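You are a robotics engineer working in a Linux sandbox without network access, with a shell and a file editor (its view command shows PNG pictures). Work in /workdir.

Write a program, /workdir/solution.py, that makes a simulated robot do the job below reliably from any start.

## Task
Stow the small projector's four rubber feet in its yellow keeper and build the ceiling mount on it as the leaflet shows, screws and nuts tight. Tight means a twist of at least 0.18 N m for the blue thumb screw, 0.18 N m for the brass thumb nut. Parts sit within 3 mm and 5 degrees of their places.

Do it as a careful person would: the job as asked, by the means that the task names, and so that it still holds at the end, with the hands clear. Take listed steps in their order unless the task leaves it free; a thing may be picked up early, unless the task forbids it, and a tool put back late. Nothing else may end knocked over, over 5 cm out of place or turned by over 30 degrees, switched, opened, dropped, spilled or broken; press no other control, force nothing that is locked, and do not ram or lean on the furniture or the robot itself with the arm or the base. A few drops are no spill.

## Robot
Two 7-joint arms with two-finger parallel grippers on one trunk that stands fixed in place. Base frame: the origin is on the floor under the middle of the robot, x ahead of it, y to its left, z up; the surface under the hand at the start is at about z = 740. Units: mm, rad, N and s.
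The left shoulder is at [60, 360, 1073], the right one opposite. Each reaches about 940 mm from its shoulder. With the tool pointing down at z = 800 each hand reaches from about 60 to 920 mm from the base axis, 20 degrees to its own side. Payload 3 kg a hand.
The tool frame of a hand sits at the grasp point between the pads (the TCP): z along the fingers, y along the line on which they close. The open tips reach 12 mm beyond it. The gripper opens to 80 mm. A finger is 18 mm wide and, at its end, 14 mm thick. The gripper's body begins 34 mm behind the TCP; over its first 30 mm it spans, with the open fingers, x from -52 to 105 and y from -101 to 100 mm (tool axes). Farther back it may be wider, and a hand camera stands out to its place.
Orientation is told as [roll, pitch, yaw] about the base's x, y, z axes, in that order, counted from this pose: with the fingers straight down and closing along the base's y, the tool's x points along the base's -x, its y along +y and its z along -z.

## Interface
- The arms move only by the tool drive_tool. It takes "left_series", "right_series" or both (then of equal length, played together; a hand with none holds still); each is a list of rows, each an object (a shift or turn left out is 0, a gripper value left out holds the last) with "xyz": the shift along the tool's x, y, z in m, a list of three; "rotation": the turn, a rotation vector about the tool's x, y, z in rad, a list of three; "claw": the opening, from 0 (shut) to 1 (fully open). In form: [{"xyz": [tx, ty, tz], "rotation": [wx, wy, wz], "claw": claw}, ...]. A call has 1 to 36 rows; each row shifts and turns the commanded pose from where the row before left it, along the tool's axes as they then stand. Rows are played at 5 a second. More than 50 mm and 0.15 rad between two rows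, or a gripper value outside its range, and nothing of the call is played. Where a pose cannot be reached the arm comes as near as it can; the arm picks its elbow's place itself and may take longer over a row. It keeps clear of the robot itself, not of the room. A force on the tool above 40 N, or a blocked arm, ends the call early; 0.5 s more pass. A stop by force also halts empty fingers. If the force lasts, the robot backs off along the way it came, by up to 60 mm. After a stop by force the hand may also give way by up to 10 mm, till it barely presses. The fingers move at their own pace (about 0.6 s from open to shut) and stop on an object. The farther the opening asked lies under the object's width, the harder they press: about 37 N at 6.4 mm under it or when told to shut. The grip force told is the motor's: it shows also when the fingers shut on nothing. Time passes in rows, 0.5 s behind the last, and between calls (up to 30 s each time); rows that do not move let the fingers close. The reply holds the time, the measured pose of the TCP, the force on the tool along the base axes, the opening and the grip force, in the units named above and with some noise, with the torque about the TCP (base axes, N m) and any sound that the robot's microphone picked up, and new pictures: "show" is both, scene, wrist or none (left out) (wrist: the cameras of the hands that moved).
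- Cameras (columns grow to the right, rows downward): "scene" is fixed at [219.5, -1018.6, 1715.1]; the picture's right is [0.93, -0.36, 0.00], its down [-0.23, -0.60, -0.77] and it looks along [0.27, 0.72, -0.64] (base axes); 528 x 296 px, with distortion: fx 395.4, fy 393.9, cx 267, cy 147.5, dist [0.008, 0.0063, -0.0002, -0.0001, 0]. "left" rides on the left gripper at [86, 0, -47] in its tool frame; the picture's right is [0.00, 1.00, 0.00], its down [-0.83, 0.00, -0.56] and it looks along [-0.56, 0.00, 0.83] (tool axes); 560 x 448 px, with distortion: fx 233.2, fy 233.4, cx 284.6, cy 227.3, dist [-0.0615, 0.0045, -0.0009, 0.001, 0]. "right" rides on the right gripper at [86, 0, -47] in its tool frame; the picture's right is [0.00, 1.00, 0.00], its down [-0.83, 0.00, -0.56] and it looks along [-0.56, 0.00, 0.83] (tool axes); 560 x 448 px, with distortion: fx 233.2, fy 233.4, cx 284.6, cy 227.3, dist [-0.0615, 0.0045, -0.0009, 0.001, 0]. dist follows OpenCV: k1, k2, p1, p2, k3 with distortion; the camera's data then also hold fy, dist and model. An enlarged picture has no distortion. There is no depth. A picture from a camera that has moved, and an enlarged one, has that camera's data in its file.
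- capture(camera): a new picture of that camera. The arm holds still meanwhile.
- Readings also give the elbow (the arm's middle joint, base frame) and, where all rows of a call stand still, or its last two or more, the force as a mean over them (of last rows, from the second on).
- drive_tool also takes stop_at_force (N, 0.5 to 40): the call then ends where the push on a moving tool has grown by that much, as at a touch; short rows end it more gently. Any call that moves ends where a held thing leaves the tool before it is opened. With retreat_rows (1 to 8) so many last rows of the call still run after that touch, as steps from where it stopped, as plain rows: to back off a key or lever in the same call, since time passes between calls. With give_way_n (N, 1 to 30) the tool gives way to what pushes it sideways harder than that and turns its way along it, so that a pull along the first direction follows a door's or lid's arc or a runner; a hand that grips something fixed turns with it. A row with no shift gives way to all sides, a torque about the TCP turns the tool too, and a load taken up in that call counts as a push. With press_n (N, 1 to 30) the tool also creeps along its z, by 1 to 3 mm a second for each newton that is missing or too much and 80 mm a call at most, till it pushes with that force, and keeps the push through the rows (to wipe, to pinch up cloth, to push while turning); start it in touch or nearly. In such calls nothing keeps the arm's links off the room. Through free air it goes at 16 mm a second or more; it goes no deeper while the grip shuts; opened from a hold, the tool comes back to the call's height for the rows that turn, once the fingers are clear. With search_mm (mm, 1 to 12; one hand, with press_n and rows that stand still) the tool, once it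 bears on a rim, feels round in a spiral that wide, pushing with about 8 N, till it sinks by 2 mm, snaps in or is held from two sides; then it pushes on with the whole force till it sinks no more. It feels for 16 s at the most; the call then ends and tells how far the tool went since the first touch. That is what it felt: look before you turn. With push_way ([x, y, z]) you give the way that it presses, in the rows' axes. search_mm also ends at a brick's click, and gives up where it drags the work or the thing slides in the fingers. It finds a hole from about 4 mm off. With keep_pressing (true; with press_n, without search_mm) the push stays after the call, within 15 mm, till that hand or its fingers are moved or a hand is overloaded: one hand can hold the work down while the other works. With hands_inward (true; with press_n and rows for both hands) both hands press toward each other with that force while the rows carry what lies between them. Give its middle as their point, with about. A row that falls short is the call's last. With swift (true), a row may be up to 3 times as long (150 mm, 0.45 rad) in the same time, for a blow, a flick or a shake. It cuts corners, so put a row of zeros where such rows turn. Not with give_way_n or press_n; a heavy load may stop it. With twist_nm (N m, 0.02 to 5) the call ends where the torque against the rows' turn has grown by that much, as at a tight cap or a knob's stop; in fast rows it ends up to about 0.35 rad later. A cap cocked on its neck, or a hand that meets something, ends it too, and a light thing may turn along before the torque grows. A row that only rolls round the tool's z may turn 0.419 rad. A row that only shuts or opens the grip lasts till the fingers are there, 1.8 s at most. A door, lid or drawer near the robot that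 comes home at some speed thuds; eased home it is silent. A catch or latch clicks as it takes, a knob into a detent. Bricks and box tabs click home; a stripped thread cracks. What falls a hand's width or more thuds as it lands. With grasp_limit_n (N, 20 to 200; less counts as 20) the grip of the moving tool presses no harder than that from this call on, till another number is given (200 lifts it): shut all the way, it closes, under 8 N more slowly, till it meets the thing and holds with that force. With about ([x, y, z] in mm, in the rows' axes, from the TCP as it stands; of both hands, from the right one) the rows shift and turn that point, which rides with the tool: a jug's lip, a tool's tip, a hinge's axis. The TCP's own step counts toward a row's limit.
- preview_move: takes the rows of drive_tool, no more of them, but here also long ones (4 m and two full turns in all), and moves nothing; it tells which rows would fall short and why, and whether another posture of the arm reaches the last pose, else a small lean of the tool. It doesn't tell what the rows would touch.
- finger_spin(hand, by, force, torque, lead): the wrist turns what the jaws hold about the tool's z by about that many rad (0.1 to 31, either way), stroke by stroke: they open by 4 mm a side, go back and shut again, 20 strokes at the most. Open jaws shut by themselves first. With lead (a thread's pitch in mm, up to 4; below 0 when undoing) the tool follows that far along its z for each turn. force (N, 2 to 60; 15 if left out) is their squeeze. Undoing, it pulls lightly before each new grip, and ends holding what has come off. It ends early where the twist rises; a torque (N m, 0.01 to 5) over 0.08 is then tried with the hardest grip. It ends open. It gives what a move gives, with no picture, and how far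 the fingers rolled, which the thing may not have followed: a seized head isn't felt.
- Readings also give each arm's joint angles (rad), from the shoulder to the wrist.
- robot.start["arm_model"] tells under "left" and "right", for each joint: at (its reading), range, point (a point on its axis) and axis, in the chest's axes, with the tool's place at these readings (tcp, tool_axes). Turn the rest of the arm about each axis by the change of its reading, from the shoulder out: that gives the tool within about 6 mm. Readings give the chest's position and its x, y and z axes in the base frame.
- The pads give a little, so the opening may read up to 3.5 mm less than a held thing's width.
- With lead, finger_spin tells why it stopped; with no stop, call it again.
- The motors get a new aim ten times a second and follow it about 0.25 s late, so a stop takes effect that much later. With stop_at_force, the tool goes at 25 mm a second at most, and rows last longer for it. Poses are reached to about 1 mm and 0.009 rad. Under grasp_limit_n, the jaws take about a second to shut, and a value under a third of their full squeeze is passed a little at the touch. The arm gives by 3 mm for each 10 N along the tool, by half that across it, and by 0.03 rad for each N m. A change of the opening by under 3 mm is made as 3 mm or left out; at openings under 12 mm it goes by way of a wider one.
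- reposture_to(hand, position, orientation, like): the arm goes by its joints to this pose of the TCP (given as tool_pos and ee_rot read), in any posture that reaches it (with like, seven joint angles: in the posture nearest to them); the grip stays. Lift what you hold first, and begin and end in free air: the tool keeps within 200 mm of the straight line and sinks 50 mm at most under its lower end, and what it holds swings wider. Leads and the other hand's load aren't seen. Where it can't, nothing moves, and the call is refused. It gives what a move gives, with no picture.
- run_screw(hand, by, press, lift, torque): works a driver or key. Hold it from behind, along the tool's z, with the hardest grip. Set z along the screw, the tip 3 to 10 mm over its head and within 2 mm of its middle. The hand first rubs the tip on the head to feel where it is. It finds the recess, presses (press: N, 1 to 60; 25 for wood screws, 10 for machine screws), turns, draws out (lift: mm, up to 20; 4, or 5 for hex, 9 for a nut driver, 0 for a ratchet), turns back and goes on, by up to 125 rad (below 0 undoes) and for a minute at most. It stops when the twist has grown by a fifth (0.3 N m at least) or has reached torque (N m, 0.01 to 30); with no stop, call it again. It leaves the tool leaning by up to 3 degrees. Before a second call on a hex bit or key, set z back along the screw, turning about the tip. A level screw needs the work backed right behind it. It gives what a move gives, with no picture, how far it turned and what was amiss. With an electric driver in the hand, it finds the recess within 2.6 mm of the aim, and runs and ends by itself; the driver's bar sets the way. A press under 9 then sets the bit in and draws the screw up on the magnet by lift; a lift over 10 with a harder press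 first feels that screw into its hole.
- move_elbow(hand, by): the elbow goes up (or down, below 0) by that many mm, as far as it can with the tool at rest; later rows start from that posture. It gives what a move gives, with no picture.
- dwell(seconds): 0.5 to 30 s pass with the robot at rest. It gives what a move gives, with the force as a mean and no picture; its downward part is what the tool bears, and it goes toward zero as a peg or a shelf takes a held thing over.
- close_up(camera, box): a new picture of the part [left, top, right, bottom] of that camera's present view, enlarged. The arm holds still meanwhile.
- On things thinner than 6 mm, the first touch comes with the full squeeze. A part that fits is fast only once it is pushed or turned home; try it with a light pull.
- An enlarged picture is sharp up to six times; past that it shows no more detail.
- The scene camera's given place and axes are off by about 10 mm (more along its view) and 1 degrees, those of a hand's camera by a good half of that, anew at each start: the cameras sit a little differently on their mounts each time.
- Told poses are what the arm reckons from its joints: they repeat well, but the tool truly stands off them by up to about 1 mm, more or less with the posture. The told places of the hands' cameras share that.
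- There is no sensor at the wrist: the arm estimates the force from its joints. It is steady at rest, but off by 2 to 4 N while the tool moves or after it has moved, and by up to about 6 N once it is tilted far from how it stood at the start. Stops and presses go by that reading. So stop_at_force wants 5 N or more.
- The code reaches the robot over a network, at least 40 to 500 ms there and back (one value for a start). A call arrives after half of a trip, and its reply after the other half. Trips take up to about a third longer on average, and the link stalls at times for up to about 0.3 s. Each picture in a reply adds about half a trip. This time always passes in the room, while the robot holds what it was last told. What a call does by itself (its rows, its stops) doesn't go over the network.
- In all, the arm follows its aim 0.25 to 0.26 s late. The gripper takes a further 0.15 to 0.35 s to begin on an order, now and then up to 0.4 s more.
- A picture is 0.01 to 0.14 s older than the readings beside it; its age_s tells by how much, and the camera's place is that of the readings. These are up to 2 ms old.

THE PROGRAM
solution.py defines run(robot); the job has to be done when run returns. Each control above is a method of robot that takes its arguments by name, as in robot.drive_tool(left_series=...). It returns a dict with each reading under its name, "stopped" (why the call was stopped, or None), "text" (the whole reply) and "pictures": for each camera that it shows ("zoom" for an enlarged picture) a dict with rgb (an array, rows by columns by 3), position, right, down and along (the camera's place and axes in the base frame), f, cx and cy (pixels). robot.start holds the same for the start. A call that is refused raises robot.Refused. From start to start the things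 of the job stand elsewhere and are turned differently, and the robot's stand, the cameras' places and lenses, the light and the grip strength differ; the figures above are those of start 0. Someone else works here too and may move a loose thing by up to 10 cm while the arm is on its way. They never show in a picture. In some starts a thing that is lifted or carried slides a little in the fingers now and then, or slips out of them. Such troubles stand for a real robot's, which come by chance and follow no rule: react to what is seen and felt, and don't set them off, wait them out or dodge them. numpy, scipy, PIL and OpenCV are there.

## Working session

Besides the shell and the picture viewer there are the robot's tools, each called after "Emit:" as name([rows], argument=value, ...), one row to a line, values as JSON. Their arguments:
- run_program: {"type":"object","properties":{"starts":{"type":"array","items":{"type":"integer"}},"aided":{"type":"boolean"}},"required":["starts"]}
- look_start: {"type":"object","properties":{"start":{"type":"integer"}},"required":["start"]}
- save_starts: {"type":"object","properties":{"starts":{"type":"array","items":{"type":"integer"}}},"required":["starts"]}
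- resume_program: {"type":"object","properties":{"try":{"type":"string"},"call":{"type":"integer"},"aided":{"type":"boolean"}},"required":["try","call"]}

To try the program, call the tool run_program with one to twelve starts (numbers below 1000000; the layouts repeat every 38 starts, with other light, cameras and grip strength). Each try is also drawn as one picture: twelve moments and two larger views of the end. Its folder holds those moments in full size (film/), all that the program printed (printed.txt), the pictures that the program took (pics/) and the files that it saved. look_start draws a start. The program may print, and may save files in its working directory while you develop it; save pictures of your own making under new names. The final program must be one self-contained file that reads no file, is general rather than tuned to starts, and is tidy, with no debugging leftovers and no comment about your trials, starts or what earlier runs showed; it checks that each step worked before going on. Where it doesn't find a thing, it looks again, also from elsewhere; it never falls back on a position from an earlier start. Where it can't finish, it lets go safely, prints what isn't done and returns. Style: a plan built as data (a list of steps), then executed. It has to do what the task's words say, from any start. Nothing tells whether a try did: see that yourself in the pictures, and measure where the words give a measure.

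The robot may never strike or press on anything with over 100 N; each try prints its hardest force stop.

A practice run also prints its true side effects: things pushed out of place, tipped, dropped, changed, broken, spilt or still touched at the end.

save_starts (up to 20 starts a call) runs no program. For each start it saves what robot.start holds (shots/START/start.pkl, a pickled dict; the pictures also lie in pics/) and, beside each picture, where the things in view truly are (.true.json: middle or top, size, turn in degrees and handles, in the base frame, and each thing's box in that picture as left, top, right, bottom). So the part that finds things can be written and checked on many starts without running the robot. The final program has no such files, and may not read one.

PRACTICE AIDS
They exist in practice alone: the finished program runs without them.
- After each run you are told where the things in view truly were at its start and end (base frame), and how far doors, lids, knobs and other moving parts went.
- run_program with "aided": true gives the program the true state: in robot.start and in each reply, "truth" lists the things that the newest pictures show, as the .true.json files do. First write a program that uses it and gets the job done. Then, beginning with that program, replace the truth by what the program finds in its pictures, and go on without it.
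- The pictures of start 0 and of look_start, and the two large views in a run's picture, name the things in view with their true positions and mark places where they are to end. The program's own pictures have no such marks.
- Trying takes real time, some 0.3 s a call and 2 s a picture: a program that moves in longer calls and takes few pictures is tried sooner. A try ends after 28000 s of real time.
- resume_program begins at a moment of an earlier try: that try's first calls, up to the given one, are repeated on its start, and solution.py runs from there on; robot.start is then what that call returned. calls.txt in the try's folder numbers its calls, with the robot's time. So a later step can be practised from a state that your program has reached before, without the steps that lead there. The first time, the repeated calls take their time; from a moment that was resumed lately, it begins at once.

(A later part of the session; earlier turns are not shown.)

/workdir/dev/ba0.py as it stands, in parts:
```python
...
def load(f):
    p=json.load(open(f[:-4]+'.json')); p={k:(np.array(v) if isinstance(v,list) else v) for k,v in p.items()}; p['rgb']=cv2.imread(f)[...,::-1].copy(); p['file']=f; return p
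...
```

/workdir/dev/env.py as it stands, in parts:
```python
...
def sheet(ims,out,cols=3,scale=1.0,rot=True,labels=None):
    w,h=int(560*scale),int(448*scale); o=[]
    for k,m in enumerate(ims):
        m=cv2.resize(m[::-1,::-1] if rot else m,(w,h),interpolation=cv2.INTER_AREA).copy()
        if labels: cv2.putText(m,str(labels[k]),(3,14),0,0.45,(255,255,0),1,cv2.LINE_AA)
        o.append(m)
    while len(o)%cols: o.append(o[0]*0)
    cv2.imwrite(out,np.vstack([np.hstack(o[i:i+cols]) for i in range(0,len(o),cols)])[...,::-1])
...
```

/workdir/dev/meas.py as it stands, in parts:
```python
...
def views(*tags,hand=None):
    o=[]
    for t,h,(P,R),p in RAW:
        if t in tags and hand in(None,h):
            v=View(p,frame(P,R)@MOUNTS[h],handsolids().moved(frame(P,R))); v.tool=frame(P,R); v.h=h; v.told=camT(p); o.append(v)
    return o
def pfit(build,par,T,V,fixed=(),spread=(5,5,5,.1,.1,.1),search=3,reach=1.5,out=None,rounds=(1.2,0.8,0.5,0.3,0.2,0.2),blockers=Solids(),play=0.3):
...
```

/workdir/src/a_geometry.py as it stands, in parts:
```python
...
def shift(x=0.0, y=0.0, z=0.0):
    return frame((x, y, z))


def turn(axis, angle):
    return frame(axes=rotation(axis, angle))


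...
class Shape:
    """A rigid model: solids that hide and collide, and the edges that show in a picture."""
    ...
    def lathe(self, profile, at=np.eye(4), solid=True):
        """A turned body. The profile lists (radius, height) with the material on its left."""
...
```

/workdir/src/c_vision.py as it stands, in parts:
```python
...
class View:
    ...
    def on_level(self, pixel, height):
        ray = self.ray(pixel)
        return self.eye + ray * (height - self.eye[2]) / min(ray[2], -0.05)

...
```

```bash
cd /workdir; cat dev/env.py dev/meas.py dev/m2.py dev/m3.py dev/m4.py dev/lib0.py dev/collect1.py
```

```text
import glob,pickle,sys,json,os,time
os.environ.setdefault('OPENBLAS_NUM_THREADS','1')
for _f in sorted(glob.glob('/workdir/src/*.py')): exec(compile(open(_f).read(),_f,'exec'))
np.set_printoptions(precision=2,suppress=True,linewidth=170)
def draw(view,items,blockers=None,gamma=0.7,size=None):
    im=(255*(view.rgb/255.)**gamma).astype(np.uint8).copy()
    for k,(sh,po) in enumerate(items):
        p,t=view.edges(sh,po,blockers or Solids(),most=1500)
        for u in view.project(apply(po,p)): cv2.circle(im,tuple(np.round(u*16).astype(int)),12,[(0,255,0),(255,0,255),(0,255,255)][k%3],-1,cv2.LINE_AA,4)
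    return im
def sheet(ims,out,cols=3,scale=1.0,rot=True,labels=None):
    w,h=int(560*scale),int(448*scale); o=[]
    for k,m in enumerate(ims):
        m=cv2.resize(m[::-1,::-1] if rot else m,(w,h),interpolation=cv2.INTER_AREA).copy()
        if labels: cv2.putText(m,str(labels[k]),(3,14),0,0.45,(255,255,0),1,cv2.LINE_AA)
        o.append(m)
    while len(o)%cols: o.append(o[0]*0)
    cv2.imwrite(out,np.vstack([np.hstack(o[i:i+cols]) for i in range(0,len(o),cols)])[...,::-1])
def camT(p):
    T=np.eye(4); u,_,v=np.linalg.svd(np.array([p['right'],p['down'],p['along']]).T); T[:3,:3]=u@v; T[:3,3]=p['position']; return T
exec(open('/workdir/dev/env.py').read())
RAW=pickle.load(open('/workdir/runs/008_start0/views.pkl','rb'))
if os.path.exists('/workdir/dev/M0.pkl'): MOUNTS=pickle.load(open('/workdir/dev/M0.pkl','rb'))
else:
    x=pickle.load(open('/workdir/dev/D0.pkl','rb')); MOUNTS={}
    for h,d in (('right',x[:6]),('left',x[6:])):
        t,hh,(P,R),p=[r for r in RAW if r[1]==h][0]; MOUNTS[h]=inverse(frame(P,R))@camT(p)@from_twist(d)
def handsolids(g=80):
    return sum([block((-9,min(s*g/2,s*(g/2+14)),-6),(9,max(s*g/2,s*(g/2+14)),12.2))+block((-10.5,min(s*(g/2+8),s*(g/2+26)),-34),(10.5,max(s*(g/2+8),s*(g/2+26)),-6)) for s in(-1,1)],block((-25,-100,-90),(25,100,-34)))
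def views(*tags,hand=None):
    o=[]
    for t,h,(P,R),p in RAW:
        if t in tags and hand in(None,h):
            v=View(p,frame(P,R)@MOUNTS[h],handsolids().moved(frame(P,R))); v.tool=frame(P,R); v.h=h; v.told=camT(p); o.append(v)
    return o
def pfit(build,par,T,V,fixed=(),spread=(5,5,5,.1,.1,.1),search=3,reach=1.5,out=None,rounds=(1.2,0.8,0.5,0.3,0.2,0.2),blockers=Solids(),play=0.3):
    par=dict(par); keys=[k for k in par if k not in fixed]
    T=fit(build(**par),T,V,spread,blockers,search=search,reach=reach,play=1.0).pose
    dr=np.zeros((len(V),3))
    for rr in rounds:
        sh=build(**par); shs=[build(**{**par,k:par[k]+1e-4}) for k in keys]; A=[];b=[];w=[];W=[]
        n=6+len(keys)+3*len(V); c=T[:3,3]
        for i,v in enumerate(V):
            Ti=frame(dr[i])@T; eye=apply(inverse(Ti),v.eye); p,t=sh.facing(eye); wp=apply(Ti,p)
            ok=v.inside(v.project(wp),5)&((sh.solids.moved(Ti)+v.hand+blockers).hits(v.eye,wp)>0.999)
            if ok.sum()<6: continue
            px,nn=v.normals(wp[ok],t[ok]@Ti[:3,:3].T); wd=max(2.5,rr*v.scale(wp[ok].mean(0))); o,f=v.match(px,nn,wd)
            J=np.zeros((ok.sum(),n)); J[:,:6]=np.einsum('ni,nij->nj',nn,pixel_rates(v,wp[ok],c)); J[:,6+len(keys)+3*i:][:,:3]=J[:,:3]
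            for j,s2 in enumerate(shs):
                p2=s2.facing(eye)[0]
                if len(p2)==len(p): J[:,6+j]=np.clip(dot(v.project(apply(Ti,p2[ok]))-px,nn)/1e-4,-40,40)
            A.append(J);b.append(o);w.append(f);W.append(np.full(len(o),wd))
        A,b,w,W=map(np.concatenate,(A,b,w,W)); H=np.diag(np.r_[1/np.array(spread)**2,np.ones(len(keys))*.5,np.full(3*len(V),1/play**2)*3]); g=np.r_[np.zeros(6+len(keys)),dr.ravel()]; x=np.zeros(n)
        for so in(.8,.6,.45,.35):
            tr=w/(1+((b-A@x)/(so*W))**2)**2; x=np.linalg.solve(A.T@(A*tr[:,None])+H,A.T@(tr*b)-H@g)
        T=frame(c)@from_twist(x[:6])@frame(-c)@T; dr+=x[6+len(keys):].reshape(-1,3)
        for j,k in enumerate(keys): par[k]+=x[6+j]
    print({k:round(float(v),2) for k,v in par.items()},'pos',T[:3,3],'zaxis',T[:3,2].round(3),'yaw %.1f'%np.degrees(heading(T)),'res %.2f'%np.median(abs(b)),'drift',abs(dr).max(0))
    ims=[draw(v,[(build(**par),frame(d)@T)]) for v,d in zip(V,dr)]
    return par,T,ims
exec(open('/workdir/dev/meas.py').read())
def keeper(hx=69.,hy=13.,pitch=36.,ro=12.,ri=9.6,h=5.5,t=.5):
    s=Shape(1.5).box((-hx,-hy,-t),(hx,hy,0),foot=False)
    for k in range(4): s.lathe([(ro,0),(ro,h),(ri,h),(ri,0)],shift((k-1.5)*pitch+1e-3))
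    return s
K=keeper(); T0=shift(671.3,87,822.4)@turn(Z,rad(-179.3))
for h in('right','left'):
    V=views('keeper',hand=h); F=[fit(K,T0,[v],[5,5,5,.1,.1,.1],search=3,play=.01) for v in V]
    for mode in('told','tool'):
        B=[v.told if mode=='told' else v.tool for v in V]; C=[inverse(v.pose)@f.pose for v,f in zip(V,F)]
        M0=inverse(B[0])@V[0].pose
        def err(x):
            W=frame(x[6:9])@T0@from_twist(np.r_[0,0,0,x[9:]]); o=[]
            for b,c in zip(B,C):
                e=b@M0@from_twist(x[:6])@c; o.append(np.r_[e[:3,3]-W[:3,3],to_twist(e@inverse(W))[3:]])
            return np.array(o)
        L=[np.linalg.inv(np.linalg.cholesky(np.linalg.inv(f.information)+np.diag([.2**2]*3+[.001**2]*3))) for f in F]
        x=least_squares(lambda x:np.concatenate([l@e for l,e in zip(L,err(x))]),np.zeros(12)).x
        print(h,mode,x*([1,1,1,1e3,1e3,1e3]*2),'rms',(err(x)**2).mean(0)**.5*[1,1,1,1e3,1e3,1e3])
    print(err(x)*[1,1,1,1e3,1e3,1e3]); print([round(f.support,2) for f in F], np.diag(np.linalg.inv(F[0].information))**.5*[1,1,1,1e3,1e3,1e3])
    NEW=globals().get('NEW',{}); NEW[h]=M0@from_twist(x[:6]); print(NEW[h][:3,3])
pickle.dump(NEW,open('/workdir/dev/M0.pkl','wb'))
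exec(open('/workdir/dev/meas.py').read())
I=[]
def spacer(r=8.5,h=15.,r1=5.5,r2=4.8,H=18.,b=3.): return Shape(1.0).lathe([(b,1),(b,0),(r,0),(r,h),(r1,h),(r2,H),(b,H),(b,H-1)])
p,T,im=pfit(spacer,dict(r=8.5,h=15.,r1=5.5,r2=4.8,H=18.,b=3.),shift(472,47,740),views('spacer'),spread=(5,5,5,.001,.001,.001)); I+=im[:1]+im[2:]
def screw(rs=2.4,L=23.,rf=8.,hf=2.,rn=5.,h0=6.,h1=18.,R=12.8): return Shape(1.0).lathe([(0,-L),(rs-.5,-L),(rs,-L+.9),(rs,0),(rf,0),(rf,hf),(rn,hf),(rn,h0),(R-.6,h0),(R,h0+.8),(R,h1-.8),(R-.6,h1),(0,h1)])
ax=np.array([-np.cos(rad(-24)),-np.sin(rad(-24)),0])
p,T,im=pfit(screw,dict(rs=2.4,L=23.,rf=8.,hf=2.,rn=5.,h0=6.,h1=18.,R=12.8),frame(np.array([478,-122,753])+2.5*ax,swing(Z,ax)),views('screw')); I+=im[:2]
def nut(R=12.8,h0=4.,h1=14.,rc=8.,b=3.): return Shape(1.0).lathe([(b,1),(b,0),(rc,0),(rc,h0),(R-.6,h0),(R,h0+.7),(R,h1-.7),(R-.6,h1),(b,h1),(b,h1-1)])
V=views('nut'); sheet([v.rgb for v in V+views('nut2')],'/workdir/m2.png',scale=.6)
def pin(r=3.8,L=46.,rt=2.5,lt=4.,R=8.5,H=30.,w=7.3): return Shape(1.0).lathe([(0,-L),(rt,-L),(r,-L+lt),(r,0),(R,0),(R,3),(w,7),(w,H-8),(R,H-4),(R,H-1),(R-1,H),(0,H)])
p,T,im=pfit(pin,dict(r=3.8,L=46.,rt=2.5,lt=4.,R=8.5,H=30.,w=7.3),frame([543,-337,764],swing(Z,-X)),views('pin')); I+=im[:2]
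def sock(ro=12.,ri=9.5,z0=-12.,rf=8.,H=12.):
    return Shape(1.0).lathe([(ro+1,z0),(ro,z0),(ro,0),(ri,0),(ri,-1)]).lathe([(rf,-1),(rf,H-1.5),(rf-.4,H-.4),(rf-1.5,H),(0,H)])
p,T,im=pfit(sock,dict(ro=12.,ri=9.5,z0=-12.,rf=8.,H=12.),shift(573.3,-68.5,834),views('socket'),spread=(5,5,5,.001,.001,.001)); I+=im[:1]+im[2:]
def post(a=44.,b=25.,c=6.,t=10.,s=14.,H=88.,hz=22.,hr=4.5,sx=32.,sy=9.,sr=4.):
    S=Shape(2).box((-a,-b,H-t),(a,b,H),c).box((-s,-s,0),(s,s,H-t))
    for k in(-1,1):
        S.wall(slot((k*sx,-sy),(k*sx,sy),sr),H-t,H,hole=True)
    return S.wall(circle(0,0,hr),-s,s,shift(z=hz)@turn(X,np.pi/2),hole=True)
p,T,im=pfit(post,dict(a=44.,b=25.,c=6.,t=10.,s=14.,H=88.,hz=22.,hr=4.5,sx=32.,sy=9.,sr=4.),shift(795,316,740)@turn(Z,rad(-68)),views('post'),rounds=(4,3,3,2,2,1,1,.5,.3,.3),spread=(5,5,5,.001,.001,.1)); I+=im
sheet(I,'/workdir/m1.png',4,.8)
exec(open('/workdir/dev/meas.py').read())
I=[]
def spacer(r=8.4,h=15.,r1=5.6,r2=4.8,H=18.,b=3.,c=.8): return Shape(1.0).lathe([(b,1),(b,0),(r-c,0),(r,c),(r,h),(r1,h),(r2,H),(b,H),(b,H-1)])
p,T,im=pfit(spacer,dict(r=8.4,h=15.,r1=5.6,r2=4.8,H=18.,b=3.,c=.8),shift(472.3,46.9,740.2),views('spacer'),spread=(5,5,5,.001,.001,.001),search=0,reach=.6,rounds=(.7,.5,.4,.3,.2)); I+=im[:1]+im[2:]
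def sock(ro=12.5,c=.6,ri=9.6,z0=-12.,rf=8.2,H=12.):
    return Shape(1.0).lathe([(ro+1,z0),(ro,z0),(ro,-c),(ro-c,0),(ri,0),(ri,-1)]).lathe([(rf,-1),(rf,H-1.5),(rf-.4,H-.4),(rf-1.5,H),(0,H)])
p,T,im=pfit(sock,dict(ro=12.5,c=.6,ri=9.6,z0=-12.,rf=8.2,H=12.),shift(573.3,-69,834.3),views('socket'),spread=(5,5,5,.001,.001,.001),search=0,reach=.7,rounds=(.7,.5,.4,.3,.2)); I+=im[:1]+im[2:]
def arm(ax=45.,ay=72.,w=11.,t=3.,hr=6.,s0=.25,s1=.78,sr=3.,st=2.6,sh=16.,bx=5.,by=5.,bz=17.):
    a=np.arctan2(ay,ax); e=np.array([ax,ay]); S=Shape(1.5)
    out=np.vstack([arc(ax,-ay,w,-a-np.pi/2,-a+np.pi/2),[[w/np.sin(a),0]],arc(ax,ay,w,a-np.pi/2,a+np.pi/2),arc(0,0,w,a+np.pi/2,1.5*np.pi-a)])
    S.wall(out,-t,0)
    for k in(-1,1):
        E=e*[1,k]; S.wall(circle(*E,hr),-t,0,hole=True).wall(slot(E*s0,E*s1,sr),-t,0,hole=True).add(block((-w,-w,-t),(np.hypot(ax,ay)+w,w,0),w,turn(Z,k*a)))
    S.lathe([(st,0),(st,sh-.8),(st-.6,sh),(0,sh)]).box((-bx,-by,-bz-t),(bx,by,-t))
    return S
V=views('arm'); P0=dict(ax=45.,ay=72.,w=11.,t=3.,hr=6.,s0=.25,s1=.78,sr=3.,st=2.6,sh=16.,bx=5.,by=5.,bz=17.)
T0=shift(633,389,752)@turn(Z,rad(80))@turn(Y,rad(19))@shift(-22.5,0,2)
p,T,im=pfit(arm,P0,T0,V,search=8,reach=3,rounds=(3,3,2,2,1,1,.5,.3,.3)); I+=[im[0],im[2],im[3]]
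def disc(R=75.,t=3.,hx=55.,hr=4.,cw=18.,yi=15.5,yo=18.5,hz=22.,cz=27.,ph=4.2,wx=15.5,wh=10.):
    S=Shape(2).lathe([(0,-t),(R,-t),(R,0),(0,0)])
    for k in(-1,1):
        S.wall(circle(k*hx,0,hr),-t,0,hole=True)
        at=turn(Z,np.pi/2*(k+1))@turn(X,np.pi/2)
        S.wall(np.vstack([[[-cw,0],[cw,0]],arc(0,cz,cw,0,np.pi)]),yi,yo,at).wall(circle(0,hz,ph),yi,yo,at,hole=True).add(block((-cw,0,yi),(cw,cz,yo),0,at),cylinder(cw,yi,yo,at@shift(y=cz)))
        S.box((wx,-yi,0),(cw,yi,wh),at=turn(Z,np.pi/2*(k+1)))
    return S
p,T,im=pfit(disc,dict(R=75.,t=3.,hx=55.,hr=4.,cw=18.,yi=15.5,yo=18.5,hz=22.,cz=27.,ph=4.2,wx=15.5,wh=10.),shift(770,-322,743)@turn(Z,rad(5)),views('disc'),search=3,reach=2,rounds=(2,2,2,1,1,.5,.3,.3)); I+=[im[0],im[1],im[3]]
def post(s=15.,hz=25.,hr=4.5,a=45.,b=25.,c=7.,t=11.,H=88.,sx=32.,sy=9.,sr=3.5):
    S=Shape(2).box((-a,-b,H-t),(a,b,H),c).box((-s,-s,0),(s,s,H-t))
    for k in(-1,1):
        S.wall(slot((k*sx,-sy),(k*sx,sy),sr),H-t,H,hole=True)
    return S.wall(circle(0,0,hr),-s,s,shift(z=hz)@turn(X,np.pi/2),hole=True)
p,T,im=pfit(post,dict(s=15.,hz=27.,hr=4.5,H=88.),shift(794.6,316,740.3)@turn(Z,rad(-68.3)),views('post'),rounds=(1,1,.5,.3,.3),spread=(5,5,5,.001,.001,.1))
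sheet(I,'/workdir/m1.png',4,.8)
import numpy as np, cv2, pickle
from scipy.spatial.transform import Rotation as Rot
R0=np.diag([-1.,1,-1])
def rpy(r,p,y): return Rot.from_euler('xyz',[r,p,y]).as_matrix()@R0
class A:
    def __init__(s,robot):
        s.r=robot; s.last=dict(robot.start); s.n=0
    def upd(s,r):
        for k,v in r.items(): s.last[k]=v
        return r
    def pose(s,h):
        return np.array(s.last[h+'_tool_pos'],float), rpy(*s.last[h+'_ee_rot'])
    def rows(s,h,P,R,step=40,astep=0.13,claw=None,P0=None,Ra=None):
        if P0 is None: P0,Ra=s.pose(h)
        P=np.array(P,float)
        rv=Rot.from_matrix(Ra.T@R).as_rotvec()
        n=max(1,int(np.ceil(max(np.linalg.norm(P-P0)/step,np.linalg.norm(rv)/astep))))
        out=[];Rc=Ra
        for i in range(n):
            row={'xyz':list(Rc.T@(P-P0)/n/1000),'rotation':list(rv/n)}
            if claw is not None: row['claw']=claw
            out.append(row); Rc=Rc@Rot.from_rotvec(rv/n).as_matrix()
        return out
    def go(s,h,P,R=None,step=40,astep=0.13,claw=None,**kw):
        if R is None: R=s.pose(h)[1]
        rows=s.rows(h,P,R,step,astep,claw)
        while rows:
            r=s.upd(s.r.drive_tool(**{h+'_series':rows[:36]},**kw)); rows=rows[36:]
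            if r['stopped']: print('STOP',r['stopped']); break
        p,Rm=s.pose(h)
        if np.linalg.norm(p-P)>3: print("go",h,np.round(P,1),'->',p,s.last[h+'_ee_rot'],'err',np.round(p-P,1),np.round(Rot.from_matrix(R.T@Rm).magnitude(),3),'F',s.last[h+'_ft_force'],'gap',s.last[h+'_finger_gap'],'q',s.last[h+'_joint angles'],'t',s.last['t'])
        return r
    def claw(s,h,mm,**kw):
        r=s.upd(s.r.drive_tool(**{h+'_series':[{'claw':mm/80}]},**kw)); print('claw',mm,r[h+'_finger_gap'],r[h+'_grip_force'],r['stopped']); return r
    def zoom(s,cam,box): return s.r.close_up(camera=cam,box=[int(b) for b in box])['pictures']['zoom']
    def cap(s,cam): return s.r.capture(camera=cam)['pictures'][cam]
def proj(pic,P):
    d=np.asarray(P,float)-pic['position']
    x=d@pic['right']/(d@pic['along']); y=d@pic['down']/(d@pic['along'])
    if 'dist' in pic:
        k1,k2,p1,p2,k3=pic['dist']; r2=x*x+y*y; k=1+k1*r2+k2*r2*r2+k3*r2**3
        x,y=x*k+2*p1*x*y+p2*(r2+2*x*x), y*k+p1*(r2+2*y*y)+2*p2*x*y
    return np.stack([pic['cx']+pic['f']*x,pic['cy']+pic.get('fy',pic['f'])*y],-1)
CAMP=np.array([86.,0,-47]); CAMA=np.array([-0.561,0,0.8278])
def view(a,h,P,dist,yaw,elev,rad,quiet=True):
    """elev: angle of the view from straight down"""
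    R=rpy(0,0.5956-elev,yaw); P=np.array(P,float)
    T=P-R@(CAMA*dist+CAMP)
    p0,_=a.pose(h)
    if np.linalg.norm(T-p0)>100 or Rot.from_matrix(a.pose(h)[1].T@R).magnitude()>0.5:
        z=max(p0[2],T[2],960)
        a.go(h,[p0[0],p0[1],z]); 
        a.go(h,[T[0],T[1],z],R)
    a.go(h,T,R)
    w=233*rad/dist
    return a.zoom(h,[284.6-w*1.25,227.3-w,284.6+w*1.25,227.3+w])
def run(robot):
    a=A(robot); D=[]
    def shot(h,tag,P,rad,T,R):
        p0,_=a.pose(h)
        if np.linalg.norm(np.array(T)-p0)>100 or Rot.from_matrix(a.pose(h)[1].T@R).magnitude()>0.5:
            z=max(p0[2],T[2],960)
            if z>p0[2]+5: a.go(h,[p0[0],p0[1],z])
            a.go(h,[T[0],T[1],z],R)
        a.go(h,T,R); a.upd(robot.dwell(seconds=0.5))
        Tp,Rp=a.pose(h); d=Rp.T@(np.array(P)-Tp)-CAMP; al=d@CAMA; u=284.6+233*d[1]/al; v=227.3+233*(d@[-.8278,0,-.561])/al; w=233*rad/al
        D.append((tag,h,a.pose(h),a.zoom(h,[u-w*1.25,v-w,u+w*1.25,v+w])))
    def look(h,tag,P,rad,dist,yaw,pitch):
        R=rpy(0,pitch,yaw); shot(h,tag,P,rad,np.array(P)-R@(CAMA*dist+CAMP),R)
    a.go('left',[450,450,1100])
    K=[672,84,826]
    for y,p,d in [(0,0,200),(0.8,0,200),(1.6,0,200),(2.4,0,200),(1.6,0,300),(1.6,-.45,200),(0,-.5,200),(-.8,0,200)]: look('right','keeper',K,85,d,y,p)
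    for y,p in [(0,0),(1.6,0),(0,-.5)]:
        look('right','proj',[672,5,820],150,300,y,p)
        look('right','socket',[573,-69,834],25,150,y,p)
    for tag,P,r in [('spacer',[472,47,749],20),('screw',[478,-122,753],30),('nut',[575,-483,748],22),('nut2',[668,-168,752],25),('pin',[551,-337,764],48)]:
        for y,p in [(0,0),(1.6,0),(0,-.6)]:
            if tag=='nut2': y=[0,1.6,.8][[(0,0),(1.6,0),(0,-.6)].index((y,p))]
            look('right',tag,P,r,190 if tag in('nut2','spacer') else 165,y,p)
    for y,p in [(0,0),(1.6,0),(0,-.5)]: look('right','tray',[590,-285,750],115,250,y,p)
    for y,p in [(0,0),(1.6,0),(0.8,-.6),(0,-.7)]: look('right','disc',[770,-322,760],85,215,y,p)
    shot('right','fingers',[500,-300,1000],25,[500,-300,1000],rpy(0,0,0)); a.claw('right',20)
    shot('right','fingers',[500,-300,1000],25,[500,-300,1000],rpy(0,0,0))
    a.go('right',[450,-450,1100],rpy(0,0,0))
    for y,p,d in [(0,0,200),(-0.8,0,200),(-1.6,0,200),(-2.4,0,200),(-1.6,0,300),(-1.6,-.45,200),(0,-.5,200),(.8,0,200)]: look('left','keeper',K,85,d,y,p)
    for y,p in [(0,0),(-1.6,0),(1.5,0),(1.4,-.85),(0,-.8)]: look('left','arm',[633,389,752],90,215,y,p)
    for y,p in [(0,0),(-1.6,0),(0,-.7),(-1.,-.7)]: look('left','post',[795,316,790],60,210,y,p)
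    for y,p in [(0,0),(-1.6,0),(0,-.6)]: look('left','armtray',[600,235,750],115,250,y,p)
    for y,p in [(0,0),(-1.,-.2)]: look('left','stand',[770,230,750],50,220,y,p)
    for y,p in [(-.5,-.4),(-1.,-.3)]: look('left','leaflet',[950,30,860],260,450,y,p)
    pickle.dump(D,open('views.pkl','wb'))
```

```bash
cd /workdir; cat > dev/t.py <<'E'
exec(open('/workdir/dev/meas.py').read())
V=views('proj')+views('tray')+views('armtray')+views('stand')+views('leaflet')+views('nut')[:2]+views('nut2')[:1]
sheet([(255*(v.rgb/255.)**.8).astype(np.uint8) for v in V],'/workdir/m1.png',4,.8,labels=list(range(16)))
E
python dev/t.py
```

```text
(no output)
```

View /workdir/m1.png

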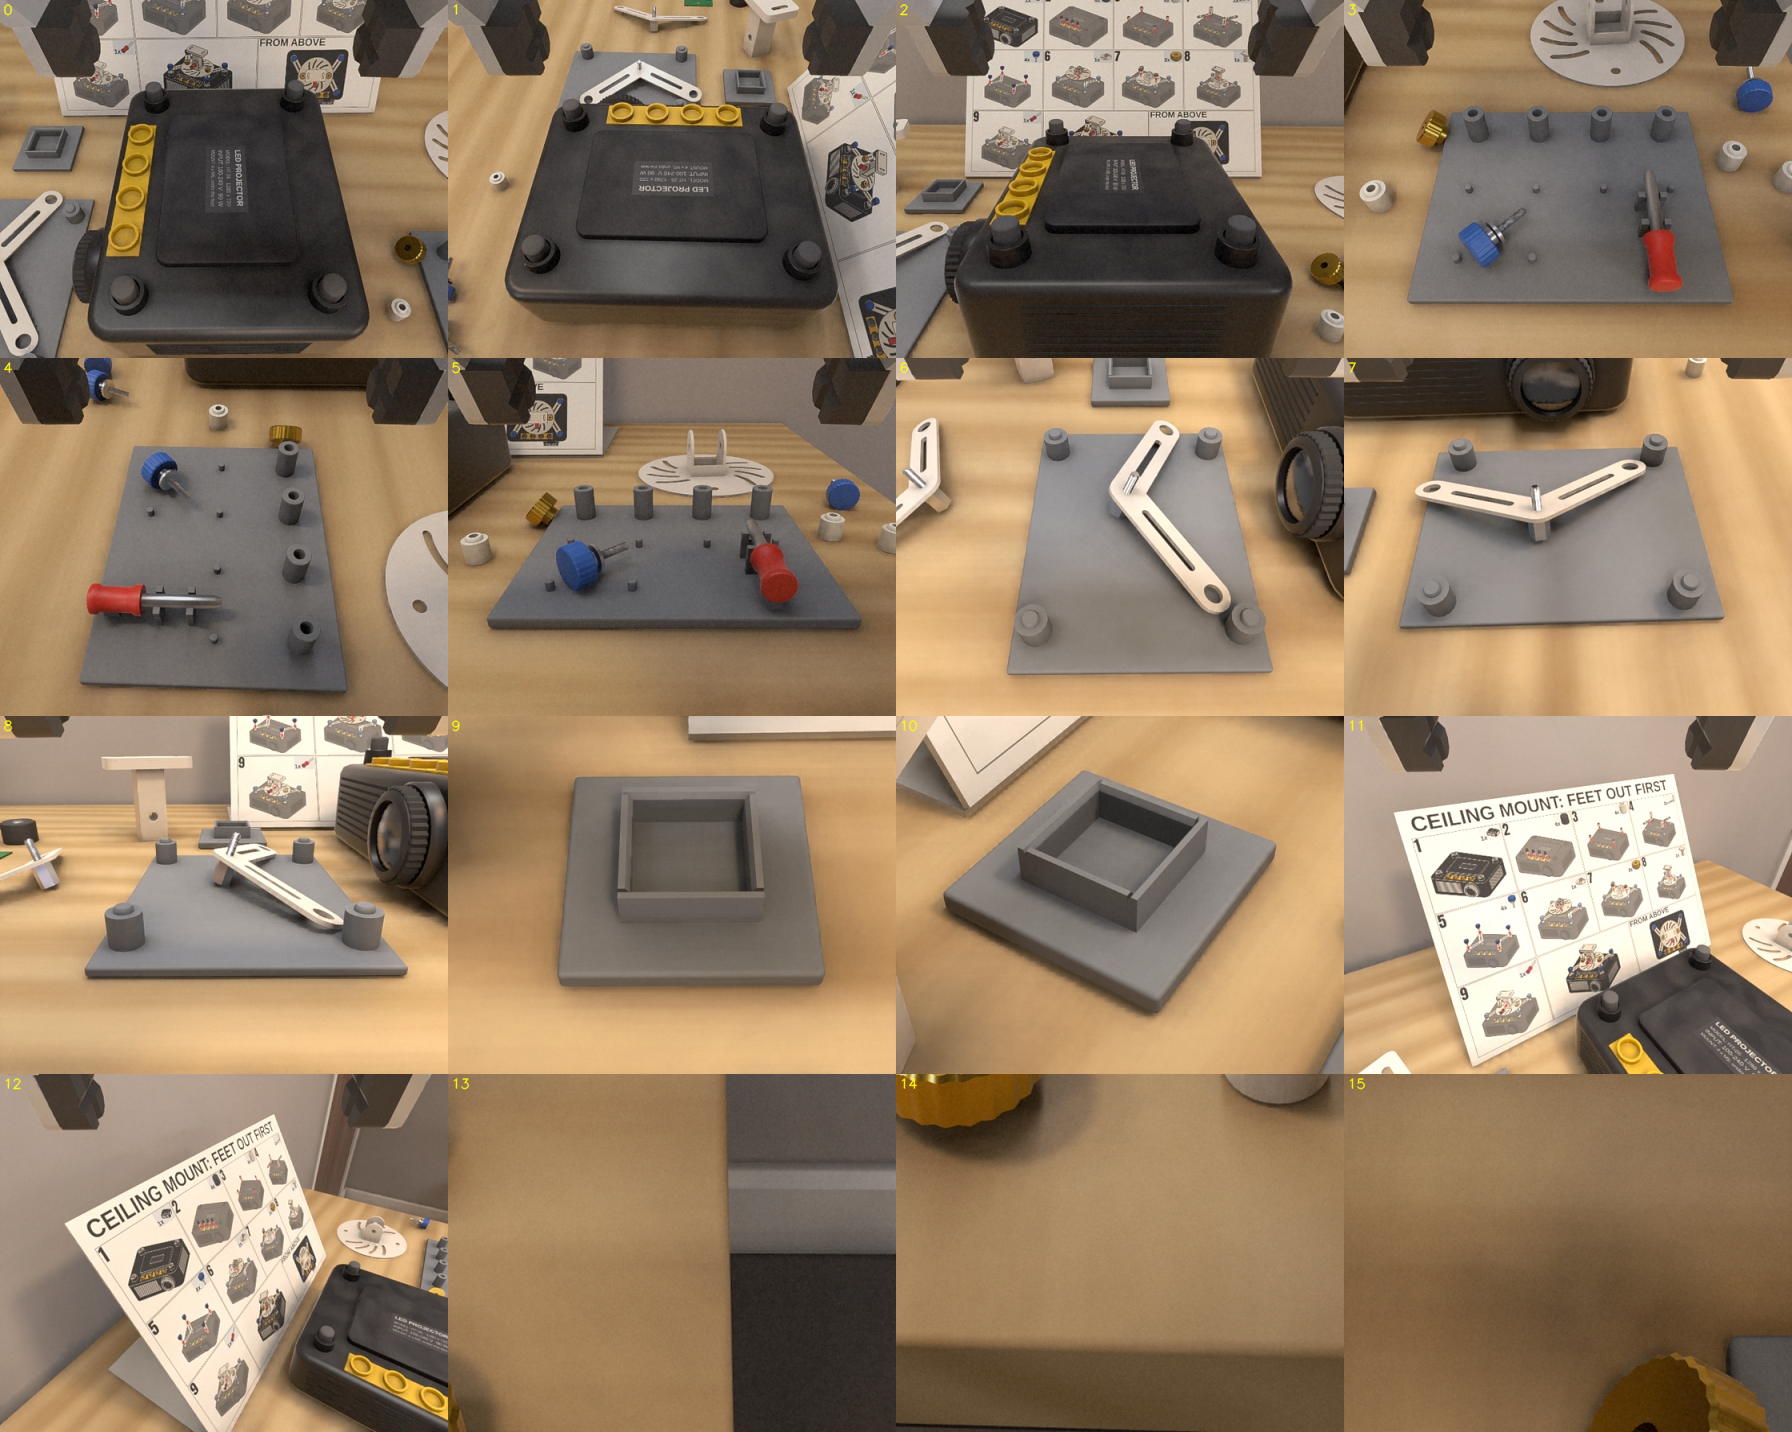

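View /workdir/start0/pics/000_scene.png

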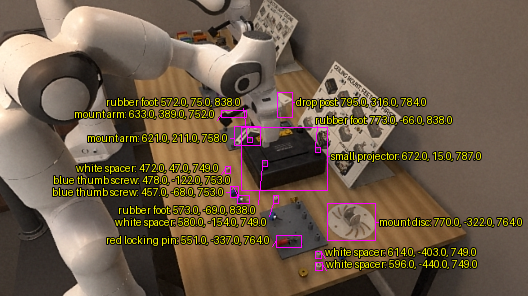

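```bash
cd /workdir; cat > dev/m5.py <<'E'
exec(open('/workdir/dev/meas.py').read())
V=views('proj')+views('tray')+views('armtray')+views('stand')+views('leaflet')
def px(u,v):
    k=int(u//448)+4*int(v//358); u=(u%448)/.8; v=(v%358)/.8
    return V[k],np.array([559-u,447-v])
def tri(*uv):
    A=np.zeros((3,3));b=np.zeros(3)
    for u in uv:
        v,p=px(*u); r=v.ray(p); M=np.eye(3)-np.outer(r,r); A+=M; b+=M@v.eye
    return np.linalg.solve(A,b)
print('tray corners',tri((1453,113),(313,448),(563,506)),tri((1689,113),(346,688),(783,506)),tri((1409,299),(133,447),(489,620)),tri((1732,300),(81,683),(860,620)))
print('tubes',tri((1476,113),(287,450),(584,488)),tri((1537,113),(291,495),(643,488)),tri((1601,113),(297,554),(702,488)),tri((1665,113),(305,629),(761,488)))
for u in [(1469,187),(1536,188),(1603,188),(1456,256),(1532,256)]:
    v,p=px(*u); print('peg',v.on_level(p,751))
for u in [(161,590),(191,590),(161,617),(191,617),(214,637)]:
    v,p=px(*u); print('cr',v.on_level(p,764 if u[0]<200 else 751))
print('armtray',tri((1043,435),(1420,450)),tri((1224,435),(1678,448)))
for u in [(1043,435),(1224,435),(1008,668),(1271,668)]:
    v,p=px(*u); print('armtray',v.on_level(p,746))
print('posts',tri((1056,434),(1461,445)), tri((1209,433),(1655,440)),tri((1056,434),(165,838)),tri((1209,433),(302,838)),tri((1030,614),(124,905)),tri((1248,614),(364,905)))
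print('stand',tri((575,778),(1098,770)),tri((800,778),(1273,843)),tri((560,977),(945,897)),tri((823,977),(1158,1003)), tri((619,893),(1020,849)),tri((764,893),(1136,902)),tri((755,791),(1206,822)))
print('leaf',tri((1395,812),(66,1223)),tri((1674,774),(272,1116)),tri((1473,1066),(212,1431)))
E
python dev/m5.py; python - <<'E'
import json
for t in json.load(open('/workdir/shots/0/pics/000_scene.true.json'))[:3] if isinstance(json.load(open('/workdir/shots/0/pics/000_scene.true.json')),list) else [json.load(open('/workdir/shots/0/pics/000_scene.true.json'))]: print(str(t)[:900])
E
```

```text
tray corners [ 659.42 -190.85  748.97] [ 658.03 -379.13  749.31] [ 510.38 -191.6   747.96] [ 511.64 -379.36  746.04]
tubes [ 633.66 -218.01  773.66] [ 633.31 -262.12  774.05] [ 633.88 -307.45  773.47] [ 634.81 -353.18  772.64]
peg [ 586.87 -216.    751.  ]
peg [ 586.02 -262.09  751.  ]
peg [ 585.99 -307.95  751.  ]
peg [ 536.58 -215.55  751.  ]
peg [ 536.61 -262.    751.  ]
cr [ 552.82 -329.62  764.  ]
cr [ 570.62 -329.07  764.  ]
cr [ 554.92 -346.49  764.  ]
cr [ 571.96 -345.96  764.  ]
cr [ 585.05 -352.63  751.  ]
armtray [642.91 269.93 828.3 ] [553.9  218.67 843.34]
armtray [699.9  296.86 746.  ]
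armtray [698.45 148.47 746.  ]
armtray [513.17 295.97 746.  ]
armtray [511.55 154.2  746.  ]
posts [632.94 261.85 828.58] [563.71 216.77 839.73] [675.15 281.79 767.86] [676.17 168.27 767.02] [535.59 283.15 765.85] [534.37 167.28 765.61]
stand [761.71 251.04 801.27] [746.44 210.14 786.31] [766.84 267.74 756.05] [796.06 167.82 623.29] [778.56 245.96 755.97] [785.43 200.42 712.89] [760.99 213.27 777.46]
leaf [ 979.43  224.11 1007.01] [ 989.51 -199.41 1005.2 ] [845.44 216.59 734.38]
{'time_s': 0.0, 'things': [{'name': 'small projector', 'centre': [672.0, 15.0, 787.0], 'size': [260.0, 231.0, 94.0], 'yaw': -179.0, 'tilt': 0, 'foot_top_z': [740.0, 834.0], 'box': [241, 127, 327, 190]}, {'name': 'rubber foot', 'centre': [772.0, 78.0, 838.0], 'size': [17.0, 16.0, 17.0], 'yaw': -179.0, 'tilt': 0, 'foot_top_z': [829.0, 846.0]}, {'name': 'rubber foot', 'centre': [773.0, -66.0, 838.0], 'size': [17.0, 16.0, 17.0], 'yaw': -179.0, 'tilt': 0, 'foot_top_z': [829.0, 846.0], 'box': [315, 147, 320, 152]}, {'name': 'rubber foot', 'centre': [572.0, 75.0, 838.0], 'size': [17.0, 16.0, 17.0], 'yaw': -179.0, 'tilt': 0, 'foot_top_z': [829.0, 846.0], 'box': [247, 137, 252, 142]}, {'name': 'rubber foot', 'centre': [573.0, -69.0, 838.0], 'size': [17.0, 16.0, 17.0], 'yaw': -179.0, 'tilt': 0, 'foot_top_z': [829.0, 846.0], 'box': [262, 160, 267, 166]}, {'name': 'white spacer', 'centre': [596.0, -
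```

```bash
cd /workdir
cat > dev/m6.py <<'E'
exec(open('/workdir/dev/meas.py').read())
def proj(ky=-82.5,kz=82.5,px=75.,py=52.5,pz=87.,pc=6.,sz=94.,ro=12.5,sx=100.,sy=72.,H=106.,py0=0.):
    s=Shape(2).box((-69,ky-13,kz-.5),(69,ky+13,kz),foot=False)
    for k in range(4): s.lathe([(12,0),(12,5.5),(9.6,5.5),(9.6,0)],shift((k-1.5)*36+1e-3,ky,kz))
    s.box((-px,py0-py,82),(px,py0+py,pz),pc,foot=False)
    for a in(-1,1):
        for b in(-1,1): s.lathe([(ro,82),(ro,sz),(9.4,sz),(9.4,sz-1)],shift(a*sx,b*sy)).lathe([(8.2,sz-1),(8.2,H-1.5),(7.8,H-.4),(6.7,H),(0,H)],shift(a*sx,b*sy))
    return s
V=views('proj','socket')+views('keeper')[:6]
p,T,im=pfit(proj,dict(ky=-82.5,px=75.,py=52.5,pz=87.,pc=6.,sz=94.,ro=12.5,sx=100.,sy=72.,H=106.,py0=0.),shift(672.4,4.5,740)@turn(Z,rad(-179.3)),V,search=0,rounds=(4,3,3,2,2,1,1,.5,.5,.3,.3))
sheet([im[0],im[1],im[2]]+[(255*(v.rgb/255.)**.5).astype(np.uint8) for v in views('socket')],'/workdir/m1.png',3,1)
import collections
S=collections.defaultdict(collections.Counter)
for k in range(38):
    for f in glob.glob(f'/workdir/shots/{k}/pics/000_scene.true.json'):
        for t in json.load(open(f))['things']: S[t['name']][(t['tilt'])]+=1
for n in S: print(n,sorted(S[n].items()))
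s=pickle.load(open('/workdir/shots/0/start.pkl','rb')); print({k:v for k,v in s['arm_model'].items() if k!='left'}); print([k for k in s])
E
python dev/m6.py
```

```text
{'ky': -82.42, 'px': 77.49, 'py': 56.35, 'pz': 88.13, 'pc': 9.9, 'sz': 94.24, 'ro': 12.8, 'sx': 99.89, 'sy': 71.91, 'H': 105.65, 'py0': 0.92} pos [672.27   4.39 739.33] zaxis [ 0. -0.  1.] yaw -179.2 res 0.34 drift [0.24 0.22 0.42]
small projector [(0, 38)]
rubber foot [(0, 152)]
white spacer [(0, 149), (90, 3)]
mount arm [(0, 34), (11, 5), (12, 4), (13, 2), (14, 1), (15, 2), (16, 6), (18, 1), (19, 14), (21, 1), (23, 3), (24, 2), (26, 1)]
mount disc [(0, 38)]
drop post [(0, 32), (36, 1), (69, 2), (70, 1), (82, 2)]
red locking pin [(90, 38)]
blue thumb screw [(70, 1), (71, 1), (90, 74)]
{'right': {'at': [0.27227, -0.14102, 0.10507, 2.26945, 0.01745, 1.01229, 0.36669], 'range': [[-2.86234, 2.86234], [-1.72788, 1.72788], [-2.86234, 2.86234], [0.10472, 3.03687], [-2.86234, 2.86234], [-0.57596, 3.12414], [-3.64774, 2.07694]], 'point': [[60.0, -360.0, 0.0], [60.0, -360.0, 0.0], [17.2, -371.9, 312.9], [93.1, -341.8, 324.4], [437.4, -207.9, 190.9], [437.4, -207.9, 190.9], [519.5, -176.3, 83.9]], 'axis': [[0.0, 0.0, 1.0], [-0.2689, 0.9632, 0.0], [-0.1354, -0.0378, 0.9901], [-0.3674, 0.9299, -0.0147], [0.7916, 0.3044, -0.5298], [-0.3589, 0.9334, 0.0], [0.0001, 0.0, -1.0]], 'slides': [False, False, False, False, False, False, False], 'tcp': [519.6, -176.3, -16.1], 'tool_axes': [[-1.0, -0.0003, -0.0001], [-0.0003, 1.0, 0.0], [0.0001, 0.0, -1.0]]}}
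['stopped', 'text', 't', 'left_tool_pos', 'left_ee_rot', 'left_ft_force', 'left_ft_torque', 'left_finger_gap', 'left_grip_force', 'left_joint angles', 'left_elbow', 'right_tool_pos', 'right_ee_rot', 'right_ft_force', 'right_ft_torque', 'right_finger_gap', 'right_grip_force', 'right_joint angles', 'right_elbow', 'chest position', 'chest axes', 'pictures', 'arm_model']
```

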